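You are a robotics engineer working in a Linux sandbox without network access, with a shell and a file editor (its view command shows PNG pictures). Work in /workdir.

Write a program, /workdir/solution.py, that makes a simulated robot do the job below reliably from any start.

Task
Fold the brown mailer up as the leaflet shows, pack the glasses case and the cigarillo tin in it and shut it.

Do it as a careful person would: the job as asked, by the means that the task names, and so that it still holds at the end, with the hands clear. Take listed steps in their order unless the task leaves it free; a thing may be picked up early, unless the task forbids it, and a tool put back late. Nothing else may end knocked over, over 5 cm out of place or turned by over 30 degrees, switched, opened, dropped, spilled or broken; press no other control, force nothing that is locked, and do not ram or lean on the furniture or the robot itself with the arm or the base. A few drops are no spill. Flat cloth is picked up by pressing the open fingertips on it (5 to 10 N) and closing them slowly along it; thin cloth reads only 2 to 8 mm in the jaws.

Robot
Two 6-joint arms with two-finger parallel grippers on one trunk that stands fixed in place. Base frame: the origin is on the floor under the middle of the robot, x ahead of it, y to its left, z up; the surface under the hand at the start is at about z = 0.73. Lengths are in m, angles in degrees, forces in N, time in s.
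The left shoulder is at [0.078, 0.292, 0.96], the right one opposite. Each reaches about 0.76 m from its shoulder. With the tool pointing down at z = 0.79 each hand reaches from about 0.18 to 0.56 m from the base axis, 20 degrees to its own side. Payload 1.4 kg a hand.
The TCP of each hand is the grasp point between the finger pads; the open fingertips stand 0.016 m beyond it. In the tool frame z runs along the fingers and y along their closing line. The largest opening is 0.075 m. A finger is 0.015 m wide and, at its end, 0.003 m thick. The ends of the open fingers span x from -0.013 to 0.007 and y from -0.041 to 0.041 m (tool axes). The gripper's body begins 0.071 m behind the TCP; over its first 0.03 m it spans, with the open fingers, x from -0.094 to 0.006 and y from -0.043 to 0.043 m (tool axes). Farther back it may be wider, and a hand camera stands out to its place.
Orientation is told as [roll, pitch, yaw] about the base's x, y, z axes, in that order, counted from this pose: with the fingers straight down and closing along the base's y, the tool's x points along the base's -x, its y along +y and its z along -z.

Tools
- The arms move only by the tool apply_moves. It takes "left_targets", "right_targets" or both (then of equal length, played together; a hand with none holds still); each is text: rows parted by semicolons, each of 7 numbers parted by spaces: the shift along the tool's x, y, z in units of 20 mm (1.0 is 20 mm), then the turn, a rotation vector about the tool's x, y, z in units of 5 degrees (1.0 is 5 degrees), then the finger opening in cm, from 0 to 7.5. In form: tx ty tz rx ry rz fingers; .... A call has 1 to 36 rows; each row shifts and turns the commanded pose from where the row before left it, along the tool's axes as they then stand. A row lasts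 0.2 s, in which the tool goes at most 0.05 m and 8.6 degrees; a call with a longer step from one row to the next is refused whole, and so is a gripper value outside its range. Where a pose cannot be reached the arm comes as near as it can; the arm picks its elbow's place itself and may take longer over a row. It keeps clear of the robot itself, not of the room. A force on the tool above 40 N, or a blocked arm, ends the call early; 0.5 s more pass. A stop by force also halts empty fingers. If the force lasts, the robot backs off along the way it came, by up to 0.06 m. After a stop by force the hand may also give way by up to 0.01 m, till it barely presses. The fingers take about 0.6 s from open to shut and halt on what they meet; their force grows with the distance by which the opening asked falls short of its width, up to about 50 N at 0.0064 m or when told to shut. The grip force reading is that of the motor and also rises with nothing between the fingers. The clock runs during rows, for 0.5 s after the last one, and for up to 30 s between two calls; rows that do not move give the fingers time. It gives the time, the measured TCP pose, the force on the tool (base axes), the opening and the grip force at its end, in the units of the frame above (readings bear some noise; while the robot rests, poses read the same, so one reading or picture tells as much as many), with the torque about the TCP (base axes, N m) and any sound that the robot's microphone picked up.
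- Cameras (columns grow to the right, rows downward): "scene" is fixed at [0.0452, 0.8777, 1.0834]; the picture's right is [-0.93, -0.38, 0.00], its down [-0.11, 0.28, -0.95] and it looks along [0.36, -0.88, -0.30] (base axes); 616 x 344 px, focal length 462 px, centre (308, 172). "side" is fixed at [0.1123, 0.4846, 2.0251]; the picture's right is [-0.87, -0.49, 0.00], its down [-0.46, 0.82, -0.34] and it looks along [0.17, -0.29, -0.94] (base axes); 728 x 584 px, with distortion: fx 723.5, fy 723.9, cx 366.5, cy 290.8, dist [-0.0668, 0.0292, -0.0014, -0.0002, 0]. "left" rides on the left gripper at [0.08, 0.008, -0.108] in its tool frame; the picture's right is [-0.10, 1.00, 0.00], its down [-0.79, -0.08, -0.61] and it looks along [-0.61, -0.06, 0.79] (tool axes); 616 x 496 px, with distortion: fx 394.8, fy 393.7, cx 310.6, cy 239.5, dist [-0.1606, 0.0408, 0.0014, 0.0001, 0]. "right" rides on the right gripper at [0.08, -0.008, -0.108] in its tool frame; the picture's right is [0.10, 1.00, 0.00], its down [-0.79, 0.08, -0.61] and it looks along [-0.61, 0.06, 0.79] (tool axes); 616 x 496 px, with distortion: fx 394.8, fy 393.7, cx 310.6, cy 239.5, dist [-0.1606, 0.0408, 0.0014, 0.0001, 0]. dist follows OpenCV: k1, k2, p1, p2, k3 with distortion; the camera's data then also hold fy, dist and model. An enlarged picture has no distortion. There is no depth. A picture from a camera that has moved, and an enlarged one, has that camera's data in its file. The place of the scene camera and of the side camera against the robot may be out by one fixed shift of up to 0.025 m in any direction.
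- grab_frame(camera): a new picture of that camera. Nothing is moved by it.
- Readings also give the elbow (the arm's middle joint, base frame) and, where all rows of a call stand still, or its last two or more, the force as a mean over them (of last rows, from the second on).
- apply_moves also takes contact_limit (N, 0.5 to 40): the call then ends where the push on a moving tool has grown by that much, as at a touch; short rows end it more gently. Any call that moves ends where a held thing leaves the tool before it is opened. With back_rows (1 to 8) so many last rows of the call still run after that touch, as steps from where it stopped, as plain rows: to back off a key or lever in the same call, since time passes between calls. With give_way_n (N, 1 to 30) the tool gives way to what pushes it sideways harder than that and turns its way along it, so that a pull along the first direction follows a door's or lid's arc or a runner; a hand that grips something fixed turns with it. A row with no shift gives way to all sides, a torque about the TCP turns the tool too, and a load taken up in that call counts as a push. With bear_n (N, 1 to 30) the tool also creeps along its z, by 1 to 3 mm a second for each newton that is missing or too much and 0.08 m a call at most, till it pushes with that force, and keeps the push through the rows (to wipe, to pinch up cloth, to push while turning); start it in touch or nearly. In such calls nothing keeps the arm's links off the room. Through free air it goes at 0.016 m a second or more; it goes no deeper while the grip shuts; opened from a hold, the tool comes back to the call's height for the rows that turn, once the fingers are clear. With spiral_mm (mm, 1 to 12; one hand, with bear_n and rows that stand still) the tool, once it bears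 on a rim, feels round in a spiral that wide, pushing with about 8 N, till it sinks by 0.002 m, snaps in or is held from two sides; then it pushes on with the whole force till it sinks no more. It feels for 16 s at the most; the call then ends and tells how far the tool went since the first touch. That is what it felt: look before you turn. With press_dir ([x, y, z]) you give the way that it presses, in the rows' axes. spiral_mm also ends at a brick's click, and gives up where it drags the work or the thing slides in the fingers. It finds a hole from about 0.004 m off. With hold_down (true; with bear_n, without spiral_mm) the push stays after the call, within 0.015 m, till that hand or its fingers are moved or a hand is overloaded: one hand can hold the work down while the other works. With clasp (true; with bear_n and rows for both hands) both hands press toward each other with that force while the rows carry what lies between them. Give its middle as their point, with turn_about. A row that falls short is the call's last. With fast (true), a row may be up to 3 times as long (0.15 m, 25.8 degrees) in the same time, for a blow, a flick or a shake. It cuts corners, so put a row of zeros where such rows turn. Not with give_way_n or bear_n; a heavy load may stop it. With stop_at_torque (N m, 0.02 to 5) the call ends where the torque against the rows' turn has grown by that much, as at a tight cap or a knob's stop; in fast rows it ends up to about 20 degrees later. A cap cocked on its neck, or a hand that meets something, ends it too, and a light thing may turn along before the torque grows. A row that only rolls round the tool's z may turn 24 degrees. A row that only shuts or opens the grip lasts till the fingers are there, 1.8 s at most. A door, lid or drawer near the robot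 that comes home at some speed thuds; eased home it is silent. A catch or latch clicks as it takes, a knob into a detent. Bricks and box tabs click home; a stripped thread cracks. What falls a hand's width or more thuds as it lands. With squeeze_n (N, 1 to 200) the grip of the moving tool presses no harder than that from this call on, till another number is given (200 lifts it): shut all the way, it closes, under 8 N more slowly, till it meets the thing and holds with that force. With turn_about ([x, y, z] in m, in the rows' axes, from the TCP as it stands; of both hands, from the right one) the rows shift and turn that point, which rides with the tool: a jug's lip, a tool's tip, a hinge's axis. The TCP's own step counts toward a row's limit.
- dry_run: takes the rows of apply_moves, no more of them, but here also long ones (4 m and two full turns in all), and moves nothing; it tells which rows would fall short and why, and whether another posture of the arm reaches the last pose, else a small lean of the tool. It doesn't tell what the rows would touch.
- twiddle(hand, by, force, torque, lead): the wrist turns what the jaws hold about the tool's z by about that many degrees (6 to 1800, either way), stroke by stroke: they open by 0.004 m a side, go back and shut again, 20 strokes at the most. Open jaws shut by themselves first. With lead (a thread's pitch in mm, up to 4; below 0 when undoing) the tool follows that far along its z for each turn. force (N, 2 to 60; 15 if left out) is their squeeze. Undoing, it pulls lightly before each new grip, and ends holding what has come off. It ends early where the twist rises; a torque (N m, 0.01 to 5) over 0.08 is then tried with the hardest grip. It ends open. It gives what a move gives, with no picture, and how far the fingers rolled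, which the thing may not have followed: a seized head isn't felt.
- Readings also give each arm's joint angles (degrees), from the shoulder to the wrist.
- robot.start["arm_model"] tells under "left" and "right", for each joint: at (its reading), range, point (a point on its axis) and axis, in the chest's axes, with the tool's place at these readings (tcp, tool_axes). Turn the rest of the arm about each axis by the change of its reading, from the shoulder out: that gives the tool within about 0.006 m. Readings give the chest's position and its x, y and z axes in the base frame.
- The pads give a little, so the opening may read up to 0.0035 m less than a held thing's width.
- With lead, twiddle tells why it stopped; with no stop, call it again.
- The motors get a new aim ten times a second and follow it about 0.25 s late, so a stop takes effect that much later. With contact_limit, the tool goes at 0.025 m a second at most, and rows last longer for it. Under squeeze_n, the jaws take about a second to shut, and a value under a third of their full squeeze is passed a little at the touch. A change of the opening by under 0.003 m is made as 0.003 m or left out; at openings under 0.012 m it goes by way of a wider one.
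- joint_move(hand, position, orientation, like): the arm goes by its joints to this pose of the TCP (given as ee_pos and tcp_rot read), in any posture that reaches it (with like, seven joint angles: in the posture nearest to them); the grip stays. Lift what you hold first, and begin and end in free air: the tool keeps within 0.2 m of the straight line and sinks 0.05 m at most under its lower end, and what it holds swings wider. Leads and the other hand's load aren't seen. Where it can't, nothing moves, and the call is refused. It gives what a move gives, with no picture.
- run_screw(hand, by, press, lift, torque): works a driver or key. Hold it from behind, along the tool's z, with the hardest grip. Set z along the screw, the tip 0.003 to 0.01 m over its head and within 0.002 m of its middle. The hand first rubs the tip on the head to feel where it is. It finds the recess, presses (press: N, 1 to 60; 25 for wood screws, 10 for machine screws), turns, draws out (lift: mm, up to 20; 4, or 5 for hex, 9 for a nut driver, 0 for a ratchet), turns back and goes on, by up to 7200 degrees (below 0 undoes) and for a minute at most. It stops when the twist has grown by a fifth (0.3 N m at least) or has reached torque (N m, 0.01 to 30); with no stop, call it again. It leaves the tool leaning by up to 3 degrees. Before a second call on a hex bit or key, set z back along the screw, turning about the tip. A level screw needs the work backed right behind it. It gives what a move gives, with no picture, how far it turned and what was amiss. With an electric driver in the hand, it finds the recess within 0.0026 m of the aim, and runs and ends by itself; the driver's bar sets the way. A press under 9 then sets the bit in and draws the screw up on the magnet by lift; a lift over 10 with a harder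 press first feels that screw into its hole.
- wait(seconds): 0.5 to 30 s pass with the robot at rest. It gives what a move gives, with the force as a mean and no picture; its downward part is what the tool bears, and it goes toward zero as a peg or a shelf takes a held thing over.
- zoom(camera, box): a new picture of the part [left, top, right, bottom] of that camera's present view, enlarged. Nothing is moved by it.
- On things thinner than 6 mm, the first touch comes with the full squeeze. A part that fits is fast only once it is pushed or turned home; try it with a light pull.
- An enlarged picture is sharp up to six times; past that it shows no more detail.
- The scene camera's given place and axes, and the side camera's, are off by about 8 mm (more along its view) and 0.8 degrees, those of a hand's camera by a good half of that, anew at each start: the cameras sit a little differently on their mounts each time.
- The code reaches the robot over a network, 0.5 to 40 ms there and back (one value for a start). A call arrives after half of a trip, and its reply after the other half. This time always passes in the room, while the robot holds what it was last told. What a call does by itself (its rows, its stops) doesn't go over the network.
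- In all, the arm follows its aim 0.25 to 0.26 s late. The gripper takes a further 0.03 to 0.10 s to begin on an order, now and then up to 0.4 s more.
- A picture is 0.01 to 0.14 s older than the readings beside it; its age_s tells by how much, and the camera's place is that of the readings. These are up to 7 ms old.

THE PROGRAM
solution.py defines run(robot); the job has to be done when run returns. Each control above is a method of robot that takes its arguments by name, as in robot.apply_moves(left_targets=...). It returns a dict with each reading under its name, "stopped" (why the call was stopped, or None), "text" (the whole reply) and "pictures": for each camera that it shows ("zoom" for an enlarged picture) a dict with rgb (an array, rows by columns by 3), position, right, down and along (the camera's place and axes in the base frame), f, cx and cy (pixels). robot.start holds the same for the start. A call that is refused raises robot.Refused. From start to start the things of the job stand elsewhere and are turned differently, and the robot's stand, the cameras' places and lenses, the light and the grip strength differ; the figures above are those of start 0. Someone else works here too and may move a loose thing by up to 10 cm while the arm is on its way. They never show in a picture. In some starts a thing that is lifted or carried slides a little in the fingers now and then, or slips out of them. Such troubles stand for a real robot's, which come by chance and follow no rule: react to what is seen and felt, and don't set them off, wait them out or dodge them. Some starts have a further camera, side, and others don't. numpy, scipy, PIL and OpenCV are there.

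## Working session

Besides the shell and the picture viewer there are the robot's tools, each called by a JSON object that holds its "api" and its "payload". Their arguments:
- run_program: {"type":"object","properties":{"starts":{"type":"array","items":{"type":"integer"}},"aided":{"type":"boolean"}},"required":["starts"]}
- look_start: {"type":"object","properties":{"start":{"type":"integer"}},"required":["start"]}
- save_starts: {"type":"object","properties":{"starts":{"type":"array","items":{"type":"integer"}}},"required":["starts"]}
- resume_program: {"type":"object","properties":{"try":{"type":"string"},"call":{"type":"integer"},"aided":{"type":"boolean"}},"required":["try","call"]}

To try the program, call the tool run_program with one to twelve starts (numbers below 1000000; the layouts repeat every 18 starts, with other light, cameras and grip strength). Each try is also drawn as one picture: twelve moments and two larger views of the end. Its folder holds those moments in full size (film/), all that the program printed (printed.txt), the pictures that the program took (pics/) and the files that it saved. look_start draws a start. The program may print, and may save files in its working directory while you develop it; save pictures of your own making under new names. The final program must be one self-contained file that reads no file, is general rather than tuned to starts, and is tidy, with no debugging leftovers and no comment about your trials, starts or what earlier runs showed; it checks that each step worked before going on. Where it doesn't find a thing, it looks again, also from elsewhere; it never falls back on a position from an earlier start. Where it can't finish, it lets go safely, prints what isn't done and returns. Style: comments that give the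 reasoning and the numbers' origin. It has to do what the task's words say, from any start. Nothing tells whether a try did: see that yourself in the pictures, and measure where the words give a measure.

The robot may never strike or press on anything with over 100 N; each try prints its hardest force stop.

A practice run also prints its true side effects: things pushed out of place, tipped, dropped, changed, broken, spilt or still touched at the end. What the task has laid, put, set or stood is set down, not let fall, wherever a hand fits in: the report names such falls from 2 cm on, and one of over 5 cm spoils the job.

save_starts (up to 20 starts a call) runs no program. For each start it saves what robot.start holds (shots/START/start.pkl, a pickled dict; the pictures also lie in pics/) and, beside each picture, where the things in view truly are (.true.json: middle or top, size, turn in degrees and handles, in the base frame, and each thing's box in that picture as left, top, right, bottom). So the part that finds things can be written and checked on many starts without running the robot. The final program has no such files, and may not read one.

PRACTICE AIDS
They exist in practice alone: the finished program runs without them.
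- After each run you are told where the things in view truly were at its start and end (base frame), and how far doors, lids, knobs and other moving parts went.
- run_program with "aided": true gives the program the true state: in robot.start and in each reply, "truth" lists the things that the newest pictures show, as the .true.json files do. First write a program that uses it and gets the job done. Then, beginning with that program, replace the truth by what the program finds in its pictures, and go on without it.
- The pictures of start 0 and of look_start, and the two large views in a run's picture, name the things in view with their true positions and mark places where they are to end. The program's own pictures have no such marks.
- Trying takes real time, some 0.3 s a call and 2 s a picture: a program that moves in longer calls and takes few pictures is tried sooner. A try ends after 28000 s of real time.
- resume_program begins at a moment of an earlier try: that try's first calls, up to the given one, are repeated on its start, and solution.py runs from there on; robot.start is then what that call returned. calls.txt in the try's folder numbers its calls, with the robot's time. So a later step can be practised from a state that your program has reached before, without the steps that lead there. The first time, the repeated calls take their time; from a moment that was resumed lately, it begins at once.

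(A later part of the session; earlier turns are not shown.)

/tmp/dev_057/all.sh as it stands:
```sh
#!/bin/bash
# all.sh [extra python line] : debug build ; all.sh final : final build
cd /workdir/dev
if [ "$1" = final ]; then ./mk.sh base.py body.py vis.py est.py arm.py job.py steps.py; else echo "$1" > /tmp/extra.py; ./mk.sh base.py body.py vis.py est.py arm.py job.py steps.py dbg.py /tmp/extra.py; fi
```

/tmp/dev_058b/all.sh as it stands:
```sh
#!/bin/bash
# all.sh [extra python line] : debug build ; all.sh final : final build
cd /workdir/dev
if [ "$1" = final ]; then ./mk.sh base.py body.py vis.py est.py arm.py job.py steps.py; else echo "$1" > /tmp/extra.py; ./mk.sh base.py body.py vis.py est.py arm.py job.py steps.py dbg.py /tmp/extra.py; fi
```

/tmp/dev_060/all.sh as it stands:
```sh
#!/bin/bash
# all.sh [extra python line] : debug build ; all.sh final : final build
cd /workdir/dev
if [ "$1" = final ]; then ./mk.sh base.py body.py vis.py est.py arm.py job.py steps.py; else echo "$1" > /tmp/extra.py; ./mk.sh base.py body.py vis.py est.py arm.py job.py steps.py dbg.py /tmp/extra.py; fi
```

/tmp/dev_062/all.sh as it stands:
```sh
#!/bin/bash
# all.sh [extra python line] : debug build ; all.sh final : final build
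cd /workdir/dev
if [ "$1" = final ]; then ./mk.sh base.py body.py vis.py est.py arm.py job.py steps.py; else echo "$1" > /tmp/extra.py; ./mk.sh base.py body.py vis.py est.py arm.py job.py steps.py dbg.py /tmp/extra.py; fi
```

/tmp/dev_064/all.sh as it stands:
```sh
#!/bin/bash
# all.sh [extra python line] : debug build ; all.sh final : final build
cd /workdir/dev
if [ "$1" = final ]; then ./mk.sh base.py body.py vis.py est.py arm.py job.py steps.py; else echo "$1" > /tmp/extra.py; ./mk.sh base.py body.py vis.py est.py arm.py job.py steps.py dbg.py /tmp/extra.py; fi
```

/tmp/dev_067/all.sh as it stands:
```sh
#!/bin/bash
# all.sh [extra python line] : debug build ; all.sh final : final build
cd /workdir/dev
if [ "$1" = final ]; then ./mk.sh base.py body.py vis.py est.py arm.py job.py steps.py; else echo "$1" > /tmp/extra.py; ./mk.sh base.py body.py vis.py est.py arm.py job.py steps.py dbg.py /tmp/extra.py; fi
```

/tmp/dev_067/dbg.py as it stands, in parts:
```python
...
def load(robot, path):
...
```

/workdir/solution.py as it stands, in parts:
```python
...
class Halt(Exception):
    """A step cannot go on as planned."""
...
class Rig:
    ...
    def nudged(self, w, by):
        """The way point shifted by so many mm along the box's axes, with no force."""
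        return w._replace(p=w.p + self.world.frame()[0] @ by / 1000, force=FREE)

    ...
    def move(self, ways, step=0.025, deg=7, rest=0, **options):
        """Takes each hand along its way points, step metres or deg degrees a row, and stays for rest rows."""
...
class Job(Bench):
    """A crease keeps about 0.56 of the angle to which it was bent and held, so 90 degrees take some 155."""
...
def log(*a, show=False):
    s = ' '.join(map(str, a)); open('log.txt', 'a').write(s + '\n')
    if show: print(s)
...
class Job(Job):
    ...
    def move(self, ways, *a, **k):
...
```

```bash
cd /workdir/runs && ls | tail -8; ls 068_start130 | head -30; grep -n "TEST DROP" -A40 068_start130/log.txt | cut -c1-200 | head -90
```

```text
067_start126
067_start127
068_start130
068_start132
068_start138
068_start140
068_start145
068_start163
calls.txt
film
film.png
kin.pkl
log.txt
looks.pkl
pics
printed.txt
s1.pkl
s10.pkl
s11.pkl
s12.pkl
s2.pkl
s3.pkl
s4.pkl
s5.pkl
s6.pkl
s7.pkl
s8.pkl
s9.pkl
solution.py
280:   TEST DROP glasses case [-4. -5.  0.]
281-563.9 #369 in_jaws:2252 |  case 377 159 818 4 t9 | r [-2 -11 81] e[-8 -9 -23] g52 F[4 4 -2]
282-567.4 #372 in_jaws:2253 |  case 380 161 743 4 t0 | r [1 -9 91] e[0 0 0] g60 F[0 0 0]
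283-567.4 #372 TROUBLE right hand out of reach, approached as far as the arm can: row 1 (row 1: the arm can't tak
284-571.1 #373 hands_off:2044 |  | r [1 -9 91] e[0 0 0] g0 F[0 0 0]
285-572.5 #374 let_go:1263 |  | r [1 -9 91] e[0 0 0] g30 F[0 0 -1]
286-573.6 #375 let_go:1271 |  | r [-3 -23 133] e[1 -1 5] g30 F[2 3 0]
287-573.6 #378 recover:2064 0.4s LOOK m0.94 box [ 2.1 -0.7  0.1] front-4 
288-575.9 #379 travel:1064 |  | l [-63 250 223] e[-1 -1 -1] g75 F[0 -1 0]
289-   best (0, 22, 22)
290-578.9 #380 travel:1064 |  | r [5 4 102] e[-5 1 -2] g59 F[-4 -4 1]
291-582.7 #382 travel:1064 |  | r [-11 -3 42] e[-3 3 0] g66 F[1 -1 1]
292-   best (0, 22, 22)
293-589.3 #388 travel:1064 |  case 379 161 743 4 t0 | r [7 8 102] e[-2 6 -2] g59 F[-3 -5 -1]
294-   best (0, 22, 22)
295-592.9 #390 travel:1064 |  | r [5 5 102] e[-4 2 -2] g59 F[-4 -4 0]
296-596.6 #392 travel:1064 |  | r [-10 -5 41] e[-3 1 -1] g66 F[0 1 2]
297-   best (0, 22, 22)
298-603.2 #398 travel:1064 |  | r [6 3 102] e[-3 1 -2] g59 F[-4 -6 0]
299-603.2 #399 TROUBLE the glasses case does not stay where it is seen
300-604.4 #400 let_go:1263 |  | r [6 3 101] e[-3 1 -3] g59 F[-3 -4 0]
301-605.5 #401 let_go:1271 |  | r [7 -15 146] e[3 -3 6] g59 F[2 2 1]
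302-607.4 #402 travel:1064 |  | l [-63 253 224] e[0 1 0] g75 F[1 -1 0]
303-611.7 #403 travel:1064 |  | r [-110 -417 223] e[0 0 -1] g75 F[3 2 0]
304-614.4 #404 survey:1183 |  | l [-35 160 294] e[-2 1 -1] g0 F[0 0 -2] r [-66 -290 292] e[-1 0 -3] g0 F[-1 -2 -2]
305-616.2 #407 survey:1183 |  | l [-111 166 225] e[-2 1 1] g0 F[0 0 1] r [-141 -284 221] e[0 0 -3] g0 F[0 0 0]
306-622.9 #411 travel:1064 |  | l [-60 254 224] e[1 2 0] g75 F[-2 -2 0]
307-   best (0, 22, 22)
308-629.0 #412 travel:1064 |  | r [10 5 104] e[1 3 1] g60 F[-1 -4 0]
309-633.0 #414 travel:1064 |  | r [-3 -6 38] e[-3 1 -4] g66 F[0 0 1]
310-   best (0, 22, 22)
311-639.5 #420 travel:1064 |  | r [8 3 100] e[-1 1 -4] g60 F[-5 -5 0]
312-   best (0, 22, 22)
313-643.0 #422 travel:1064 |  | r [8 2 103] e[-1 0 -1] g60 F[-2 -4 0]
314-646.8 #424 travel:1064 |  | r [-5 -6 40] e[-4 2 -2] g66 F[0 0 1]
315-   best (0, 22, 22)
316-653.4 #430 travel:1064 |  | r [9 2 103] e[0 0 -1] g60 F[-3 -4 0]
317-653.4 #431 TROUBLE the glasses case does not stay where it is seen
318-654.6 #432 let_go:1263 |  | r [9 3 103] e[0 0 -1] g60 F[-4 -4 0]
319-655.8 #433 let_go:1271 |  | r [6 -16 144] e[2 -4 4] g60 F[3 2 0]
320-657.6 #434 travel:1064 |  | l [-59 257 225] e[2 4 1] g75 F[-1 -1 -1]
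```

```bash
cd /workdir/dev && sed -n 1,142p dbg.py | cut -c1-220; head -5 ../runs/068_start130/calls.txt | cut -c1-300; python3 - <<'E'
import pickle
k=pickle.load(open('/workdir/runs/068_start130/kin.pkl','rb'))
print(type(k), (k[0] if isinstance(k,list) else list(k)[:5]))
E
```

```text
import pickle, sys, time, traceback
np.set_printoptions(precision=1, suppress=True, linewidth=200)
SHORT = {'front wall': 'front', 'back wall': 'back', 'lid': 'lid'}
for _s, _n in LETTER.items():
    SHORT.update({_s + ' front ear': 'fear' + _n, _s + ' back ear': 'bear' + _n, _s + ' outer wall': 'outer' + _n, _s + ' wall top': 'top' + _n, _s + ' inner wall': 'inner' + _n, _s + ' lid wing': 'wing' + _n})
def truth(r):
    return {t['name'].replace('brown mailer', '').strip() or 'box': t for t in r.get('truth') or []}
def tangles(T):
    return {SHORT.get(n, 'flap' if 'flap' in n else n): t['now'] for n, t in T.items() if 'now' in t}
class Counted:
    npic = 0
    def __init__(self, robot, n=0): self._r, self.n, self.start, self.Refused, self.last, self.pics, self.T = robot, n, robot.start, robot.Refused, robot.start, {}, truth(robot.start)
    def __getattr__(self, k):
        def f(**kw):
            r = getattr(self._r, k)(**kw); self.n += 1
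            if 'time_s' in r: self.last = r
            self.npic += len(r.get('pictures') or ())
            self.T = {**self.T, **truth(r)}
            if RAW and 'time_s' in r: log('   RAW', k, r['text'][:700].replace('\n', ' / ') if RAW > 1 else '', r.get('right_ee_pos'), r.get('right_joint angles'))
            if r.get('stopped'): log('   STOP', r['stopped'][:150])
            if 'click' in r.get('text', '') or 'thud' in r.get('text', ''): log('   SOUND', re.findall(r'click|thud', r['text']))
            return r
        return f
def log(*a, show=False):
    s = ' '.join(map(str, a)); open('log.txt', 'a').write(s + '\n')
    if show: print(s)
FIX = True
RAW = 0
SPLIT = {}
class Job(Job):
    def __init__(self, robot):
        super().__init__(Counted(robot)); self.shown = {}; self.k = 0
    def changes(self):
        T = self.robot.T; new = {n: a for n, a in tangles(T).items() if abs(a - self.shown.get(n, 0)) > 0.9}; self.shown.update(new); b = T.get('box')
        s = ' '.join('%s=%.0f' % x for x in new.items())
        for n in ['box'] + list(GOODS):
            if n in T:
                t = '%s %.0f %.0f%s %.0f t%.0f' % (n[-4:], *np.array(T[n]['centre'][:2]) * 1000, '' if n == 'box' else ' %.0f' % (T[n]['centre'][2] * 1000), T[n].get('yaw', 0) + 90, T[n].get('tilt', 0))
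                if self.shown.get('_' + n) != t: s += ' ' + t; self.shown['_' + n] = t
        return s
    def where(self):
        f = sys._getframe(2)
        while f.f_code.co_name in ('work', 'push_over') and f.f_back: f = f.f_back
        return '%5.1f #%d %s:%d' % (self.robot.last['time_s'], self.robot.n, f.f_code.co_name, f.f_lineno)
    def move(self, ways, *a, **k):
        f = sys._getframe(1)
        while f.f_code.co_name in ('work', 'push_over'): f = f.f_back
        n, c = max(map(len, ways.values())), SPLIT.get(f.f_code.co_name)
        if c and n > 8:
            for i in range(0, n, c): self.move({h: w[i:i + c] or w[-1:] for h, w in ways.items()}, *a, **{**k, 'rest': k.get('rest', 0) * (i + c >= n)})
            return
        try: super().move(ways, *a, **k)
        finally:
            out = []
            for h in ways:
                arm = self.arm[h]; p, R = arm.true(); Rb = self.world.frame()[0]
                out.append('%s %s e%s g%.0f F%s' % (h[0], self.to_box(p + R @ TIP).round().astype(int), ((p + R @ TIP - arm.aim.p - arm.aim.R @ TIP) @ Rb * 1000).round().astype(int), arm.opening * 1000, (np.array(self.ro
            if RAW: log('   CMD', self.arm['right'].cmd.p * 1000, np.degrees(self.arm['right'].q), np.degrees(self.arm['right'].lag))
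            log(self.where(), '|', self.changes(), '|', re.sub(r'\[ +', '[', re.sub(' +', ' ', ' '.join(out))))
    def masked(self, view):
        view.n = self.robot.npic
        return super().masked(view)
    def errors(self):
        T = self.robot.T; W = self.world
        if 'box' not in T: return None, {}
        box = np.r_[T['box']['centre'][:2], np.radians(T['box']['yaw'] + 90)]; A = W.angles()
        return box, {n: A[n] - a for n, a in tangles(T).items() if n in A}
    def record(self, kind, pre, views, args, where):
        W = self.world; box, E = self.errors()
        slim = [{k: cv2.imencode('.png', a)[1] if k == 'hidden' else a for k, a in vars(v).items() if k not in ('rgb', 'warm', 'light')} for v in views]
        pickle.dump(dict(kind=kind, where=where, pre=pre, post=(W.x.copy(), W.P.copy()), views=slim, args=args, box=box, folds=tangles(self.robot.T)), open('looks.pkl', 'ab'))
        if box is None: return log(where, kind, 'm%.2f' % W.match(views), W.pose * [1000, 1000, 57.3], ' '.join('%s=%.0f' % x for x in W.angles().items() if abs(x[1]) > 2))
        d = (W.pose - box) * [1000, 1000, 57.3]; bad = {}
        for n in 'LR':
            if 'top' + n in E and 'inner' + n in E: E['top' + n] += E.pop('inner' + n)
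        E = {n: e for n, e in E.items() if W.loose[HINGES.index(n)]}; bad = [n for n, e in E.items() if abs(e) > 9]
        log(where, kind.upper(), 'm%.2f' % W.match(views), 'box', d, ' '.join('%s%+.0f' % x for x in E.items() if abs(x[1]) > 2.5), 'FIXED' * bool(FIX and bad))
        if FIX:
            for n in bad:
                for m in [n] + ['inner' + n[-1]] * (n[:3] == 'top'): W.reset(W.hinge(m), np.radians(tangles(self.robot.T)[m]), 0.03)
    def close_up(self):
        v = super().close_up(); self.seen.append(v); return v
    seen = []
    def view(self, name):
        v = super().view(name); self.seen.append(v); return v
    def look(self, slid=1.5, sd=8, others=(), **folds):
        W = self.world; pre = W.x.copy(), W.P.copy(), list(W.doubted); self.seen = []; t = time.process_time()
        try: return super().look(slid, sd, others, **folds)
        finally: self.record('look', pre, self.seen, (slid, sd, folds, others), self.where() + ' %.1fs' % (time.process_time() - t)); self.seen = []
    def calibrate(self):
        W = self.world; pre = W.x.copy(), W.P.copy(), list(W.doubted); self.seen = []
        pickle.dump({h: vars(k) for h, k in W.kin.items()}, open('kin.pkl', 'wb'))
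        try: super().calibrate()
        finally: self.record('calib', pre, self.seen, (), self.where()); self.seen = []
        log('arms', *[np.degrees(W.x[W.at[h]][:6]) for h in HANDS], *[W.x[W.at[h + ' cam'][:3]] * 1000 for h in HANDS], {n: p * [1000, 1000, 57.3] for n, p in self.goods.items()})
    def hold(self, h, w):
        log('   hold', h, self.to_box(w.p + w.R @ TIP).round(), Rotation.from_matrix(self.world.frame()[0].T @ w.R @ R0.T).as_euler('xyz', degrees=True).round()); super().hold(h, w)
    def pair(self, *a, **k):
        o = super().pair(*a, **k); log('   option', o); return o
    def drag(self):
        log('   place', self.place * [1000, 1000, 57.3]); super().drag()
    def best(self, *a, **k):
        o = super().best(*a, **k); log('   best', o); return o
    def recover(self, trouble, *a):
        log('%5.1f #%d TROUBLE' % (self.robot.last['time_s'], self.robot.n), str(trouble)[:90], show=True); super().recover(trouble, *a)
    def attempt(self, what, *a):
        log('--', self.k, what, '#%d' % self.robot.n)
        try: super().attempt(what, *a)
        except Halt: raise
        except Exception:
            log(traceback.format_exc()); print('ERROR'); raise Halt('error')
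        self.k += 1; r, self.robot, self.seen = self.robot, None, []
        pickle.dump(dict(n=r.n, T=r.T, world={k: v for k, v in vars(self.world).items() if k != 'kin'}, kin={h: vars(k) for h, k in self.world.kin.items()}, scene=vars(self.scene),
                         arm={h: {k: tuple(v) if k in ('aim', 'cmd') else v for k, v in vars(a).items() if k not in ('world', 'kin')} for h, a in self.arm.items()},
                         extra={k: v for k, v in vars(self).items() if k not in ('robot', 'world', 'arm', 'scene', 'taken_from', 'anchor')}), open('s%d.pkl' % self.k, 'wb'))
        self.robot = r
def load(robot, path):
    d = pickle.load(open(path, 'rb'))
    def make(cls, v): o = object.__new__(cls); vars(o).update(v); return o
    j = make(Job, d['extra']); j.robot = Counted(robot, d['n']); j.taken_from = j.anchor = None; vars(j).setdefault('slips', 0); vars(j).setdefault('closed', False); j.robot.T = d['T']; j.scene = make(View, d['scene'])
    j.world = make(World, d['world']); j.world.kin = {h: make(Kin, d['kin'][h]) for h in HANDS}; j.arm = {}; vars(j.world).setdefault('loose', np.ones(16, bool))
    for h in HANDS:
        a = j.arm[h] = make(Arm, d['arm'][h]); a.aim, a.cmd, a.world, a.kin = Way(*a.aim), Way(*a.cmd), j.world, j.world.kin[h]; vars(a).setdefault('load', None)
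    pickle.dump(d['kin'], open('kin.pkl', 'wb'))
    return j
RESUME, LAST = None, 99
def run(robot):
    job = load(robot, RESUME) if RESUME else Job(robot)
    todo = job.steps()[job.k:LAST]
    try:
        while todo:
            job.attempt(*todo[0]); todo.pop(0)
    except Halt as why:
        log('Not done: %s (%s).' % (todo[0][0], why), show=True)
    try:
        job.hands_off()
        for h in HANDS: job.park(h)
    except (Halt, robot.Refused) as why:
        log('The hands could not be parked (%s).' % why, show=True)
    log('END %.0f s' % job.robot.last['time_s'], show=True)
1 2.2 s apply_moves
2 2.2 s grab_frame
3 2.2 s grab_frame
4 4.0 s apply_moves
5 4.0 s grab_frame
<class 'dict'> ['left', 'right']
```

```bash
cd /workdir/dev && python3 - <<'E'
import pickle, numpy as np
keys=[]
for s in (130,132,140,145):
    k=pickle.load(open('/workdir/runs/068_start%d/kin.pkl'%s,'rb'))
    print({a:np.round(b,3) if np.size(b)<8 else '...' for a,b in k['left'].items()})
E
grep -n "class Kin" -A22 body.py
```

```text
{'at': array([0.392, 0.402, 1.494, 1.244, 1.576, 0.385]), 'lim': '...', 'pt': '...', 'ax': '...', 'p0': array([0.363, 0.158, 0.941]), 'R0': '...'}
{'at': array([0.776, 0.304, 1.516, 1.317, 1.573, 0.766]), 'lim': '...', 'pt': '...', 'ax': '...', 'p0': array([0.268, 0.054, 0.969]), 'R0': '...'}
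{'at': array([-0.526,  0.101,  1.589,  1.448,  1.578, -0.516]), 'lim': '...', 'pt': '...', 'ax': '...', 'p0': array([0.273, 0.45 , 1.013]), 'R0': '...'}
{'at': array([-0.116,  0.017,  1.964,  1.156,  1.577, -0.132]), 'lim': '...', 'pt': '...', 'ax': '...', 'p0': array([0.288, 0.333, 0.941]), 'R0': '...'}
```

```bash
cd /workdir/dev && cat > /tmp/drop2.py <<'E'
FIX=False
DROPPED=[]; _ij=Job.in_jaws
P0S=np.array([[0.363, 0.158, 0.941],[0.268, 0.054, 0.969],[0.273, 0.45 , 1.013],[0.288, 0.333, 0.941]])
def in_jaws(self,h,name,slant):
    if name not in DROPPED and np.abs(P0S-self.world.kin['left'].p0).max(1).min()<0.001:
        DROPPED.append(name); a=self.arm[h]; rng=np.random.default_rng(int(self.robot.last['time_s']*10))
        by=[rng.uniform(-10,0),rng.uniform(-15,5),0]; log('   TEST DROP',name,np.round(by))
        self.move({h:[self.nudged(a.aim,by)]})
        self.move({h:[a.aim._replace(grip=6.0)]},rest=2); raise Halt('test drop')
    return _ij(self,h,name,slant)
Job.in_jaws=in_jaws
E
./all.sh "$(cat /tmp/drop2.py)"; tail -5 ../solution.py
```

```text
        by=[rng.uniform(-10,0),rng.uniform(-15,5),0]; log('   TEST DROP',name,np.round(by))
        self.move({h:[self.nudged(a.aim,by)]})
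        self.move({h:[a.aim._replace(grip=6.0)]},rest=2); raise Halt('test drop')
    return _ij(self,h,name,slant)
Job.in_jaws=in_jaws
```

{"api": "run_program", "payload": {"starts": [130,132,140,145,171,172,173,175,177,178,179,183], "aided": true}}

```text
start 130: the program ran to its end; ended at 833 s after 543 calls; force stops 0; side effects: glasses case was dropped, not set down; cigarillo tin was dropped, not set down; glasses case was let fall 6 cm into its place; cigarillo tin was let fall 6 cm into its place; picture: runs/069_start130/film.png
truly, at the start (base frame, m): brown mailer middle [0.401, 0.142, 0.731], turned -122.0 degrees; glasses case middle [0.486, -0.202, 0.748], turned 176.0 degrees; brown mailer inside top [0.405, 0.14, 0.733], turned -122.0 degrees; cigarillo tin middle [0.479, -0.29, 0.747], turned 176.0 degrees; brown mailer front wall middle [0.323, 0.191, 0.731], turned to 0.0 degrees (shut 90.0, open 0.0); brown mailer right inner wall middle [0.292, -0.033, 0.731], turned to 0.0 degrees (shut 90.0, open 0.0); brown mailer right front ear middle [0.259, 0.088, 0.731], turned to -0.0 degrees (shut 90.0, open 0.0); brown mailer left front ear middle [0.388, 0.293, 0.731], turned to -0.0 degrees (shut 90.0, open 0.0); brown mailer right back ear middle [0.414, -0.01, 0.731], turned to 0.0 degrees (shut 90.0, open 0.0); brown mailer back wall middle [0.48, 0.092, 0.731], turned to -0.0 degrees (shut 90.0, open 0.0); brown mailer right outer wall middle [0.331, 0.029, 0.731], turned to -0.0 degrees (shut 90.0, open 0.0); brown mailer left outer wall middle [0.472, 0.254, 0.731], turned to -0.0 degrees (shut 90.0, open 0.0); brown mailer right wall top middle [0.311, -0.002, 0.731], turned to 0.0 degrees (shut 90.0, open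 0.0); brown mailer right lid wing middle [0.498, -0.052, 0.731], turned to 0.0 degrees (shut 90.0, open 0.0); grey parts board middle [0.482, -0.245, 0.734], turned 176.0 degrees; brown mailer left wall top middle [0.491, 0.286, 0.731], turned to 0.0 degrees (shut 90.0, open 0.0)
truly, at the end (base frame, m): brown mailer middle [0.365, 0.17, 0.731], turned -91.0 degrees; glasses case middle [0.374, 0.166, 0.743], turned -89.0 degrees; cigarillo tin middle [0.374, 0.167, 0.763], turned -90.0 degrees; brown mailer left wall top middle [0.367, 0.265, 0.8], turned to 88.5 degrees (shut 90.0, open 0.0); brown mailer left outer wall middle [0.367, 0.268, 0.766], turned to 89.6 degrees (shut 90.0, open 0.0); brown mailer left inner wall middle [0.367, 0.261, 0.766], turned to 90.9 degrees (shut 90.0, open 0.0); brown mailer left lid wing middle [0.368, 0.253, 0.772], turned to 97.8 degrees (shut 90.0, open 0.0); brown mailer left back ear middle [0.399, 0.264, 0.764], turned to 89.5 degrees (shut 90.0, open 0.0); grey parts board middle [0.482, -0.245, 0.734], turned 176.0 degrees; brown mailer lid middle [0.366, 0.17, 0.797], turned to 91.4 degrees (shut 90.0, open 0.0); brown mailer front wall middle [0.306, 0.171, 0.765], turned to 89.4 degrees (shut 90.0, open 0.0); brown mailer tuck flap middle [0.309, 0.171, 0.764], turned to 88.3 degrees (shut 90.0, open 0.0); brown mailer back wall middle [0.424, 0.169, 0.766], turned to 90.9 degrees (shut 90.0, open 0.0); brown mailer right wall top middle [0.363, 0.075, 0.799], turned to 93.3 degrees (shut 90.0, open 0.0); brown mailer right front ear middle [0.33, 0.076, 0.764], turned to 89.5 degrees (shut 90.0, open 0.0); brown mailer right outer wall middle [0.363, 0.071, 0.766], turned to 89.6 degrees (shut 90.0, open 0.0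)
truly, parts that move: brown mailer front wall turns from 90 (shut) to 0 (open) degrees: 0 at the start, 0 to 150.6 on the way, 89.4 at the end; brown mailer right inner wall turns from 90 (shut) to 0 (open) degrees: 0 at the start, -0.8 to 103.8 on the way, 86.1 at the end; brown mailer right front ear turns from 90 (shut) to 0 (open) degrees: -0 at the start, -42.5 to 153.3 on the way, 89.5 at the end; brown mailer left front ear turns from 90 (shut) to 0 (open) degrees: -0 at the start, -37.7 to 153.2 on the way, 89.5 at the end; brown mailer right back ear turns from 90 (shut) to 0 (open) degrees: 0 at the start, 0 to 157.1 on the way, 89.5 at the end; brown mailer back wall turns from 90 (shut) to 0 (open) degrees: -0 at the start, -0.9 to 92 on the way, 90.9 at the end; brown mailer right outer wall turns from 90 (shut) to 0 (open) degrees: -0 at the start, -0.1 to 90.4 on the way, 89.6 at the end; brown mailer left outer wall turns from 90 (shut) to 0 (open) degrees: -0 at the start, -0 to 90.2 on the way, 89.6 at the end
520.7 #336 TROUBLE test drop
544.5 #352 TROUBLE the right hand has missed its grip
620.0 #413 TROUBLE test drop
END 833 s

start 132: the program ran to its end; ended at 830 s after 524 calls; force stops 0; side effects: glasses case was dropped, not set down; cigarillo tin was dropped, not set down; glasses case was let fall 9 cm into its place; cigarillo tin was let fall 7 cm into its place; picture: runs/069_start132/film.png
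truly, at the start (base frame, m): brown mailer middle [0.341, 0.135, 0.731], turned -54.0 degrees; glasses case middle [0.458, -0.284, 0.748], turned 150.0 degrees; brown mailer inside top [0.344, 0.137, 0.733], turned -54.0 degrees; cigarillo tin middle [0.413, -0.36, 0.747], turned 150.0 degrees; brown mailer front wall middle [0.266, 0.081, 0.731], turned to 0.0 degrees (shut 90.0, open 0.0); brown mailer right front ear middle [0.337, -0.017, 0.731], turned to -0.0 degrees (shut 90.0, open 0.0); brown mailer left front ear middle [0.196, 0.18, 0.731], turned to -0.0 degrees (shut 90.0, open 0.0); brown mailer right outer wall middle [0.418, 0.027, 0.731], turned to -0.0 degrees (shut 90.0, open 0.0); brown mailer left outer wall middle [0.264, 0.242, 0.731], turned to -0.0 degrees (shut 90.0, open 0.0); brown mailer right wall top middle [0.44, -0.003, 0.731], turned to 0.0 degrees (shut 90.0, open 0.0); brown mailer back wall middle [0.417, 0.189, 0.731], turned to -0.0 degrees (shut 90.0, open 0.0); brown mailer right inner wall middle [0.461, -0.033, 0.731], turned to 0.0 degrees (shut 90.0, open 0.0); brown mailer left wall top middle [0.242, 0.273, 0.731], turned to 0.0 degrees (shut 90.0, open 0.0); brown mailer right back ear middle [0.486, 0.09, 0.731], turned to 0.0 degrees (shut 90.0, open 0.0); brown mailer left back ear middle [0.345, 0.287, 0.731], turned to 0.0 degrees (shut 90.0, open 0.0); brown mailer left inner wall middle [0.22, 0.303, 0.731], turned to 0.0 degrees (shut 90.0, open 0.0)
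truly, at the end (base frame, m): brown mailer middle [0.38, 0.17, 0.731], turned -88.0 degrees; glasses case middle [0.388, 0.169, 0.743], turned -88.0 degrees; brown mailer inside top [0.384, 0.17, 0.733], turned -88.0 degrees; cigarillo tin middle [0.383, 0.175, 0.763], turned -88.0 degrees; brown mailer left wall top middle [0.376, 0.265, 0.8], turned to 83.7 degrees (shut 90.0, open 0.0); brown mailer left front ear middle [0.344, 0.264, 0.764], turned to 89.5 degrees (shut 90.0, open 0.0); brown mailer left outer wall middle [0.376, 0.268, 0.766], turned to 89.6 degrees (shut 90.0, open 0.0); brown mailer left inner wall middle [0.377, 0.261, 0.767], turned to 95.6 degrees (shut 90.0, open 0.0); brown mailer left lid wing middle [0.378, 0.253, 0.772], turned to 97.7 degrees (shut 90.0, open 0.0); brown mailer left back ear middle [0.409, 0.266, 0.764], turned to 89.5 degrees (shut 90.0, open 0.0); grey parts board middle [0.436, -0.321, 0.734], turned 150.0 degrees; brown mailer lid middle [0.381, 0.17, 0.797], turned to 91.5 degrees (shut 90.0, open 0.0); brown mailer front wall middle [0.321, 0.167, 0.765], turned to 89.4 degrees (shut 90.0, open 0.0); brown mailer tuck flap middle [0.324, 0.168, 0.764], turned to 88.1 degrees (shut 90.0, open 0.0); brown mailer back wall middle [0.438, 0.172, 0.766], turned to 90.8 degrees (shut 90.0, open 0.0); brown mailer right wall top middle [0.383, 0.075, 0.8], turned to 89.8 degrees (shut 90.0, open 0.0)
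truly, parts that move: brown mailer front wall turns from 90 (shut) to 0 (open) degrees: 0 at the start, 0 to 150.3 on the way, 89.4 at the end; brown mailer right front ear turns from 90 (shut) to 0 (open) degrees: -0 at the start, -41.5 to 153.6 on the way, 89.5 at the end; brown mailer left front ear turns from 90 (shut) to 0 (open) degrees: -0 at the start, -37.3 to 152.6 on the way, 89.5 at the end; brown mailer right outer wall turns from 90 (shut) to 0 (open) degrees: -0 at the start, -0 to 90.2 on the way, 89.6 at the end; brown mailer left outer wall turns from 90 (shut) to 0 (open) degrees: -0 at the start, -0 to 90 on the way, 89.6 at the end; brown mailer right wall top turns from 90 (shut) to 0 (open) degrees: 0 at the start, 0 to 98.6 on the way, 89.8 at the end; brown mailer back wall turns from 90 (shut) to 0 (open) degrees: -0 at the start, -0 to 92.1 on the way, 90.8 at the end; brown mailer right inner wall turns from 90 (shut) to 0 (open) degrees: 0 at the start, -0.9 to 107.8 on the way, 89.6 at the end
538.9 #339 TROUBLE test drop
613.9 #395 TROUBLE test drop
END 830 s

start 140: the program ran to its end; ended at 839 s after 545 calls; force stops 0; side effects: glasses case was dropped, not set down; cigarillo tin was dropped, not set down; glasses case was let fall 8 cm into its place; cigarillo tin was let fall 5 cm into its place; picture: runs/069_start140/film.png
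truly, at the start (base frame, m): brown mailer middle [0.443, 0.123, 0.731], turned -68.0 degrees; glasses case middle [0.541, -0.22, 0.748], turned 153.0 degrees; brown mailer inside top [0.447, 0.125, 0.733], turned -68.0 degrees; cigarillo tin middle [0.501, -0.298, 0.747], turned 153.0 degrees; brown mailer left inner wall middle [0.365, 0.315, 0.731], turned to 0.0 degrees (shut 90.0, open 0.0); brown mailer left wall top middle [0.379, 0.281, 0.731], turned to 0.0 degrees (shut 90.0, open 0.0); brown mailer left outer wall middle [0.393, 0.246, 0.731], turned to -0.0 degrees (shut 90.0, open 0.0); brown mailer left front ear middle [0.313, 0.201, 0.731], turned to -0.0 degrees (shut 90.0, open 0.0); brown mailer left back ear middle [0.482, 0.27, 0.731], turned to 0.0 degrees (shut 90.0, open 0.0); brown mailer left lid wing middle [0.572, 0.297, 0.731], turned to 0.0 degrees (shut 90.0, open 0.0); grey parts board middle [0.521, -0.258, 0.734], turned 153.0 degrees
truly, at the end (base frame, m): brown mailer middle [0.378, 0.175, 0.731], turned -90.0 degrees; glasses case middle [0.385, 0.174, 0.743], turned -87.0 degrees; brown mailer inside top [0.382, 0.175, 0.733], turned -90.0 degrees; cigarillo tin middle [0.383, 0.174, 0.763], turned -89.0 degrees; brown mailer left wall top middle [0.378, 0.27, 0.8], turned to 89.2 degrees (shut 90.0, open 0.0); brown mailer left front ear middle [0.345, 0.269, 0.764], turned to 89.5 degrees (shut 90.0, open 0.0); brown mailer left outer wall middle [0.378, 0.273, 0.766], turned to 89.6 degrees (shut 90.0, open 0.0); brown mailer left inner wall middle [0.378, 0.266, 0.766], turned to 90.2 degrees (shut 90.0, open 0.0); brown mailer left lid wing middle [0.379, 0.258, 0.772], turned to 97.6 degrees (shut 90.0, open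 0.0); brown mailer left back ear middle [0.41, 0.27, 0.764], turned to 89.5 degrees (shut 90.0, open 0.0); brown mailer lid middle [0.379, 0.175, 0.797], turned to 91.5 degrees (shut 90.0, open 0.0); brown mailer front wall middle [0.319, 0.174, 0.765], turned to 89.4 degrees (shut 90.0, open 0.0); brown mailer tuck flap middle [0.322, 0.174, 0.764], turned to 88.1 degrees (shut 90.0, open 0.0); grey parts board middle [0.521, -0.258, 0.734], turned 153.0 degrees; brown mailer back wall middle [0.437, 0.175, 0.766], turned to 90.8 degrees (shut 90.0, open 0.0); brown mailer right wall top middle [0.379, 0.079, 0.8], turned to 80.9 degrees (shut 90.0, open 0.0)
truly, parts that move: brown mailer left inner wall turns from 90 (shut) to 0 (open) degrees: 0 at the start, -1 to 104.1 on the way, 90.2 at the end; brown mailer left wall top turns from 90 (shut) to 0 (open) degrees: 0 at the start, 0 to 98.8 on the way, 89.2 at the end; brown mailer left outer wall turns from 90 (shut) to 0 (open) degrees: -0 at the start, -0 to 90 on the way, 89.6 at the end; brown mailer left front ear turns from 90 (shut) to 0 (open) degrees: -0 at the start, -19.6 to 152.3 on the way, 89.5 at the end; brown mailer left back ear turns from 90 (shut) to 0 (open) degrees: 0 at the start, 0 to 156.2 on the way, 89.5 at the end; brown mailer left lid wing turns from 90 (shut) to 0 (open) degrees: 0 at the start, 0 to 172 on the way, 97.6 at the end; brown mailer right front ear turns from 90 (shut) to 0 (open) degrees: -0 at the start, -25.3 to 153.4 on the way, 89.5 at the end; brown mailer right wall top turns from 90 (shut) to 0 (open) degrees: 0 at the start, 0 to 95.5 on the way, 80.9 at the end
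250.8 #167 TROUBLE the panel did not come up
551.8 #360 TROUBLE test drop
625.9 #417 TROUBLE test drop
END 840 s

start 145: the program ran to its end; ended at 885 s after 567 calls; force stops 0; side effects: glasses case was dropped, not set down; glasses case was let fall 10 cm into its place; cigarillo tin was let fall 5 cm into its place; picture: runs/069_start145/film.png
truly, at the start (base frame, m): brown mailer middle [0.31, 0.297, 0.731], turned -62.0 degrees; glasses case middle [0.345, -0.119, 0.748], turned 66.0 degrees; brown mailer inside top [0.313, 0.299, 0.733], turned -62.0 degrees; cigarillo tin middle [0.265, -0.083, 0.747], turned 66.0 degrees; brown mailer left outer wall middle [0.247, 0.413, 0.731], turned to -0.0 degrees (shut 90.0, open 0.0); brown mailer front wall middle [0.228, 0.253, 0.731], turned to 0.0 degrees (shut 90.0, open 0.0); grey parts board middle [0.306, -0.101, 0.734], turned 66.0 degrees; brown mailer back wall middle [0.392, 0.341, 0.731], turned to -0.0 degrees (shut 90.0, open 0.0); brown mailer left front ear middle [0.172, 0.36, 0.731], turned to -0.0 degrees (shut 90.0, open 0.0); brown mailer left back ear middle [0.333, 0.447, 0.731], turned to 0.0 degrees (shut 90.0, open 0.0); brown mailer left wall top middle [0.229, 0.446, 0.731], turned to 0.0 degrees (shut 90.0, open 0.0); brown mailer right front ear middle [0.287, 0.146, 0.731], turned to -0.0 degrees (shut 90.0, open 0.0); brown mailer left inner wall middle [0.212, 0.479, 0.731], turned to 0.0 degrees (shut 90.0, open 0.0); brown mailer right outer wall middle [0.373, 0.18, 0.731], turned to -0.0 degrees (shut 90.0, open 0.0); brown mailer right inner wall middle [0.408, 0.115, 0.731], turned to 0.0 degrees (shut 90.0, open 0.0); brown mailer right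 back ear middle [0.448, 0.233, 0.731], turned to 0.0 degrees (shut 90.0, open 0.0)
truly, at the end (base frame, m): brown mailer middle [0.377, 0.18, 0.731], turned -92.0 degrees; glasses case middle [0.384, 0.176, 0.743], turned 90.0 degrees; cigarillo tin middle [0.384, 0.179, 0.763], turned 89.0 degrees; brown mailer left wall top middle [0.38, 0.275, 0.8], turned to 88.7 degrees (shut 90.0, open 0.0); brown mailer left front ear middle [0.347, 0.276, 0.764], turned to 89.5 degrees (shut 90.0, open 0.0); brown mailer left outer wall middle [0.38, 0.278, 0.766], turned to 89.6 degrees (shut 90.0, open 0.0); brown mailer left inner wall middle [0.38, 0.271, 0.766], turned to 90.7 degrees (shut 90.0, open 0.0); brown mailer left lid wing middle [0.381, 0.263, 0.772], turned to 97.7 degrees (shut 90.0, open 0.0); brown mailer left back ear middle [0.412, 0.274, 0.764], turned to 89.5 degrees (shut 90.0, open 0.0); grey parts board middle [0.306, -0.101, 0.734], turned 66.0 degrees; brown mailer lid middle [0.377, 0.18, 0.797], turned to 91.4 degrees (shut 90.0, open 0.0); brown mailer front wall middle [0.317, 0.182, 0.765], turned to 89.4 degrees (shut 90.0, open 0.0); brown mailer tuck flap middle [0.32, 0.182, 0.764], turned to 88.2 degrees (shut 90.0, open 0.0); brown mailer back wall middle [0.435, 0.178, 0.766], turned to 90.8 degrees (shut 90.0, open 0.0); brown mailer right wall top middle [0.373, 0.085, 0.8], turned to 88.8 degrees (shut 90.0, open 0.0); brown mailer right lid wing middle [0.375, 0.096, 0.772], turned to 98.4 degrees (shut 90.0, open 0.0)
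truly, parts that move: brown mailer left outer wall turns from 90 (shut) to 0 (open) degrees: -0 at the start, -0 to 89.9 on the way, 89.6 at the end; brown mailer front wall turns from 90 (shut) to 0 (open) degrees: 0 at the start, 0 to 146.9 on the way, 89.4 at the end; brown mailer back wall turns from 90 (shut) to 0 (open) degrees: -0 at the start, -0.5 to 90.8 on the way, 90.8 at the end; brown mailer left front ear turns from 90 (shut) to 0 (open) degrees: -0 at the start, -23.6 to 152.4 on the way, 89.5 at the end; brown mailer left back ear turns from 90 (shut) to 0 (open) degrees: 0 at the start, 0 to 151.1 on the way, 89.5 at the end; brown mailer left wall top turns from 90 (shut) to 0 (open) degrees: 0 at the start, 0 to 98.3 on the way, 88.7 at the end; brown mailer right front ear turns from 90 (shut) to 0 (open) degrees: -0 at the start, -27.9 to 151.3 on the way, 89.5 at the end; brown mailer left inner wall turns from 90 (shut) to 0 (open) degrees: 0 at the start, 0 to 109 on the way, 90.7 at the end
600.3 #379 TROUBLE test drop
669.5 #438 TROUBLE test drop
END 885 s

start 171: the program ran to its end; ended at 773 s after 486 calls; force stops 0; side effects: none; picture: runs/069_start171/film.png
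truly, at the start (base frame, m): brown mailer middle [0.404, 0.283, 0.731], turned -102.0 degrees; glasses case middle [0.397, -0.123, 0.748], turned -107.0 degrees; brown mailer inside top [0.408, 0.282, 0.733], turned -102.0 degrees; cigarillo tin middle [0.481, -0.149, 0.747], turned -107.0 degrees; brown mailer left front ear middle [0.34, 0.421, 0.731], turned to -0.0 degrees (shut 90.0, open 0.0); brown mailer left inner wall middle [0.448, 0.485, 0.731], turned to 0.0 degrees (shut 90.0, open 0.0); brown mailer left wall top middle [0.44, 0.449, 0.731], turned to 0.0 degrees (shut 90.0, open 0.0); brown mailer left outer wall middle [0.432, 0.412, 0.731], turned to -0.0 degrees (shut 90.0, open 0.0); brown mailer front wall middle [0.313, 0.302, 0.731], turned to 0.0 degrees (shut 90.0, open 0.0); brown mailer left back ear middle [0.519, 0.382, 0.731], turned to 0.0 degrees (shut 90.0, open 0.0); grey parts board middle [0.438, -0.135, 0.734], turned -107.0 degrees; brown mailer back wall middle [0.495, 0.263, 0.731], turned to -0.0 degrees (shut 90.0, open 0.0); brown mailer right front ear middle [0.289, 0.184, 0.731], turned to -0.0 degrees (shut 90.0, open 0.0)
truly, at the end (base frame, m): brown mailer middle [0.377, 0.161, 0.731], turned -88.0 degrees; glasses case middle [0.386, 0.165, 0.743], turned -87.0 degrees; brown mailer inside top [0.381, 0.161, 0.733], turned -88.0 degrees; cigarillo tin middle [0.386, 0.162, 0.763], turned -87.0 degrees; brown mailer left wall top middle [0.373, 0.256, 0.8], turned to 87.2 degrees (shut 90.0, open 0.0); brown mailer left front ear middle [0.34, 0.255, 0.764], turned to 89.5 degrees (shut 90.0, open 0.0); brown mailer left outer wall middle [0.373, 0.26, 0.766], turned to 89.6 degrees (shut 90.0, open 0.0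); brown mailer left inner wall middle [0.374, 0.253, 0.766], turned to 92.2 degrees (shut 90.0, open 0.0); brown mailer left lid wing middle [0.375, 0.245, 0.772], turned to 97.7 degrees (shut 90.0, open 0.0); brown mailer left back ear middle [0.405, 0.257, 0.764], turned to 89.5 degrees (shut 90.0, open 0.0); grey parts board middle [0.438, -0.135, 0.734], turned -107.0 degrees; brown mailer lid middle [0.378, 0.161, 0.797], turned to 91.5 degrees (shut 90.0, open 0.0); brown mailer front wall middle [0.318, 0.159, 0.765], turned to 89.4 degrees (shut 90.0, open 0.0); brown mailer tuck flap middle [0.321, 0.159, 0.764], turned to 88.2 degrees (shut 90.0, open 0.0); brown mailer back wall middle [0.435, 0.163, 0.766], turned to 90.8 degrees (shut 90.0, open 0.0); brown mailer right wall top middle [0.381, 0.066, 0.8], turned to 89.0 degrees (shut 90.0, open 0.0)
truly, parts that move: brown mailer left front ear turns from 90 (shut) to 0 (open) degrees: -0 at the start, -21.2 to 152.6 on the way, 89.5 at the end; brown mailer left inner wall turns from 90 (shut) to 0 (open) degrees: 0 at the start, -1.2 to 110.2 on the way, 92.2 at the end; brown mailer left wall top turns from 90 (shut) to 0 (open) degrees: 0 at the start, 0 to 98.4 on the way, 87.2 at the end; brown mailer left outer wall turns from 90 (shut) to 0 (open) degrees: -0 at the start, -0 to 90.3 on the way, 89.6 at the end; brown mailer front wall turns from 90 (shut) to 0 (open) degrees: 0 at the start, 0 to 146.1 on the way, 89.4 at the end; brown mailer left back ear turns from 90 (shut) to 0 (open) degrees: 0 at the start, 0 to 155.9 on the way, 89.5 at the end; brown mailer back wall turns from 90 (shut) to 0 (open) degrees: -0 at the start, -0 to 91.2 on the way, 90.8 at the end; brown mailer right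 front ear turns from 90 (shut) to 0 (open) degrees: -0 at the start, -26.9 to 150.3 on the way, 89.5 at the end
END 773 s

start 172: the program ran to its end; ended at 761 s after 483 calls; force stops 0; side effects: none; picture: runs/069_start172/film.png
truly, at the start (base frame, m): brown mailer middle [0.325, 0.233, 0.731], turned -101.0 degrees; glasses case middle [0.433, -0.188, 0.748], turned -106.0 degrees; brown mailer inside top [0.329, 0.232, 0.733], turned -101.0 degrees; cigarillo tin middle [0.518, -0.212, 0.747], turned -106.0 degrees; brown mailer back wall middle [0.416, 0.215, 0.731], turned to -0.0 degrees (shut 90.0, open 0.0); brown mailer right inner wall middle [0.285, 0.03, 0.731], turned to 0.0 degrees (shut 90.0, open 0.0); brown mailer front wall middle [0.234, 0.251, 0.731], turned to 0.0 degrees (shut 90.0, open 0.0); brown mailer right outer wall middle [0.299, 0.103, 0.731], turned to -0.0 degrees (shut 90.0, open 0.0); brown mailer right wall top middle [0.292, 0.066, 0.731], turned to 0.0 degrees (shut 90.0, open 0.0); brown mailer right back ear middle [0.391, 0.096, 0.731], turned to 0.0 degrees (shut 90.0, open 0.0); brown mailer right front ear middle [0.211, 0.132, 0.731], turned to -0.0 degrees (shut 90.0, open 0.0); brown mailer left outer wall middle [0.351, 0.363, 0.731], turned to -0.0 degrees (shut 90.0, open 0.0); brown mailer left back ear middle [0.438, 0.334, 0.731], turned to 0.0 degrees (shut 90.0, open 0.0); brown mailer left front ear middle [0.258, 0.37, 0.731], turned to -0.0 degrees (shut 90.0, open 0.0); brown mailer lid middle [0.506, 0.197, 0.731], turned to -0.0 degrees (shut 90.0, open 0.0); brown mailer left wall top middle [0.358, 0.4, 0.731], turned to 0.0 degrees (shut 90.0, open 0.0)
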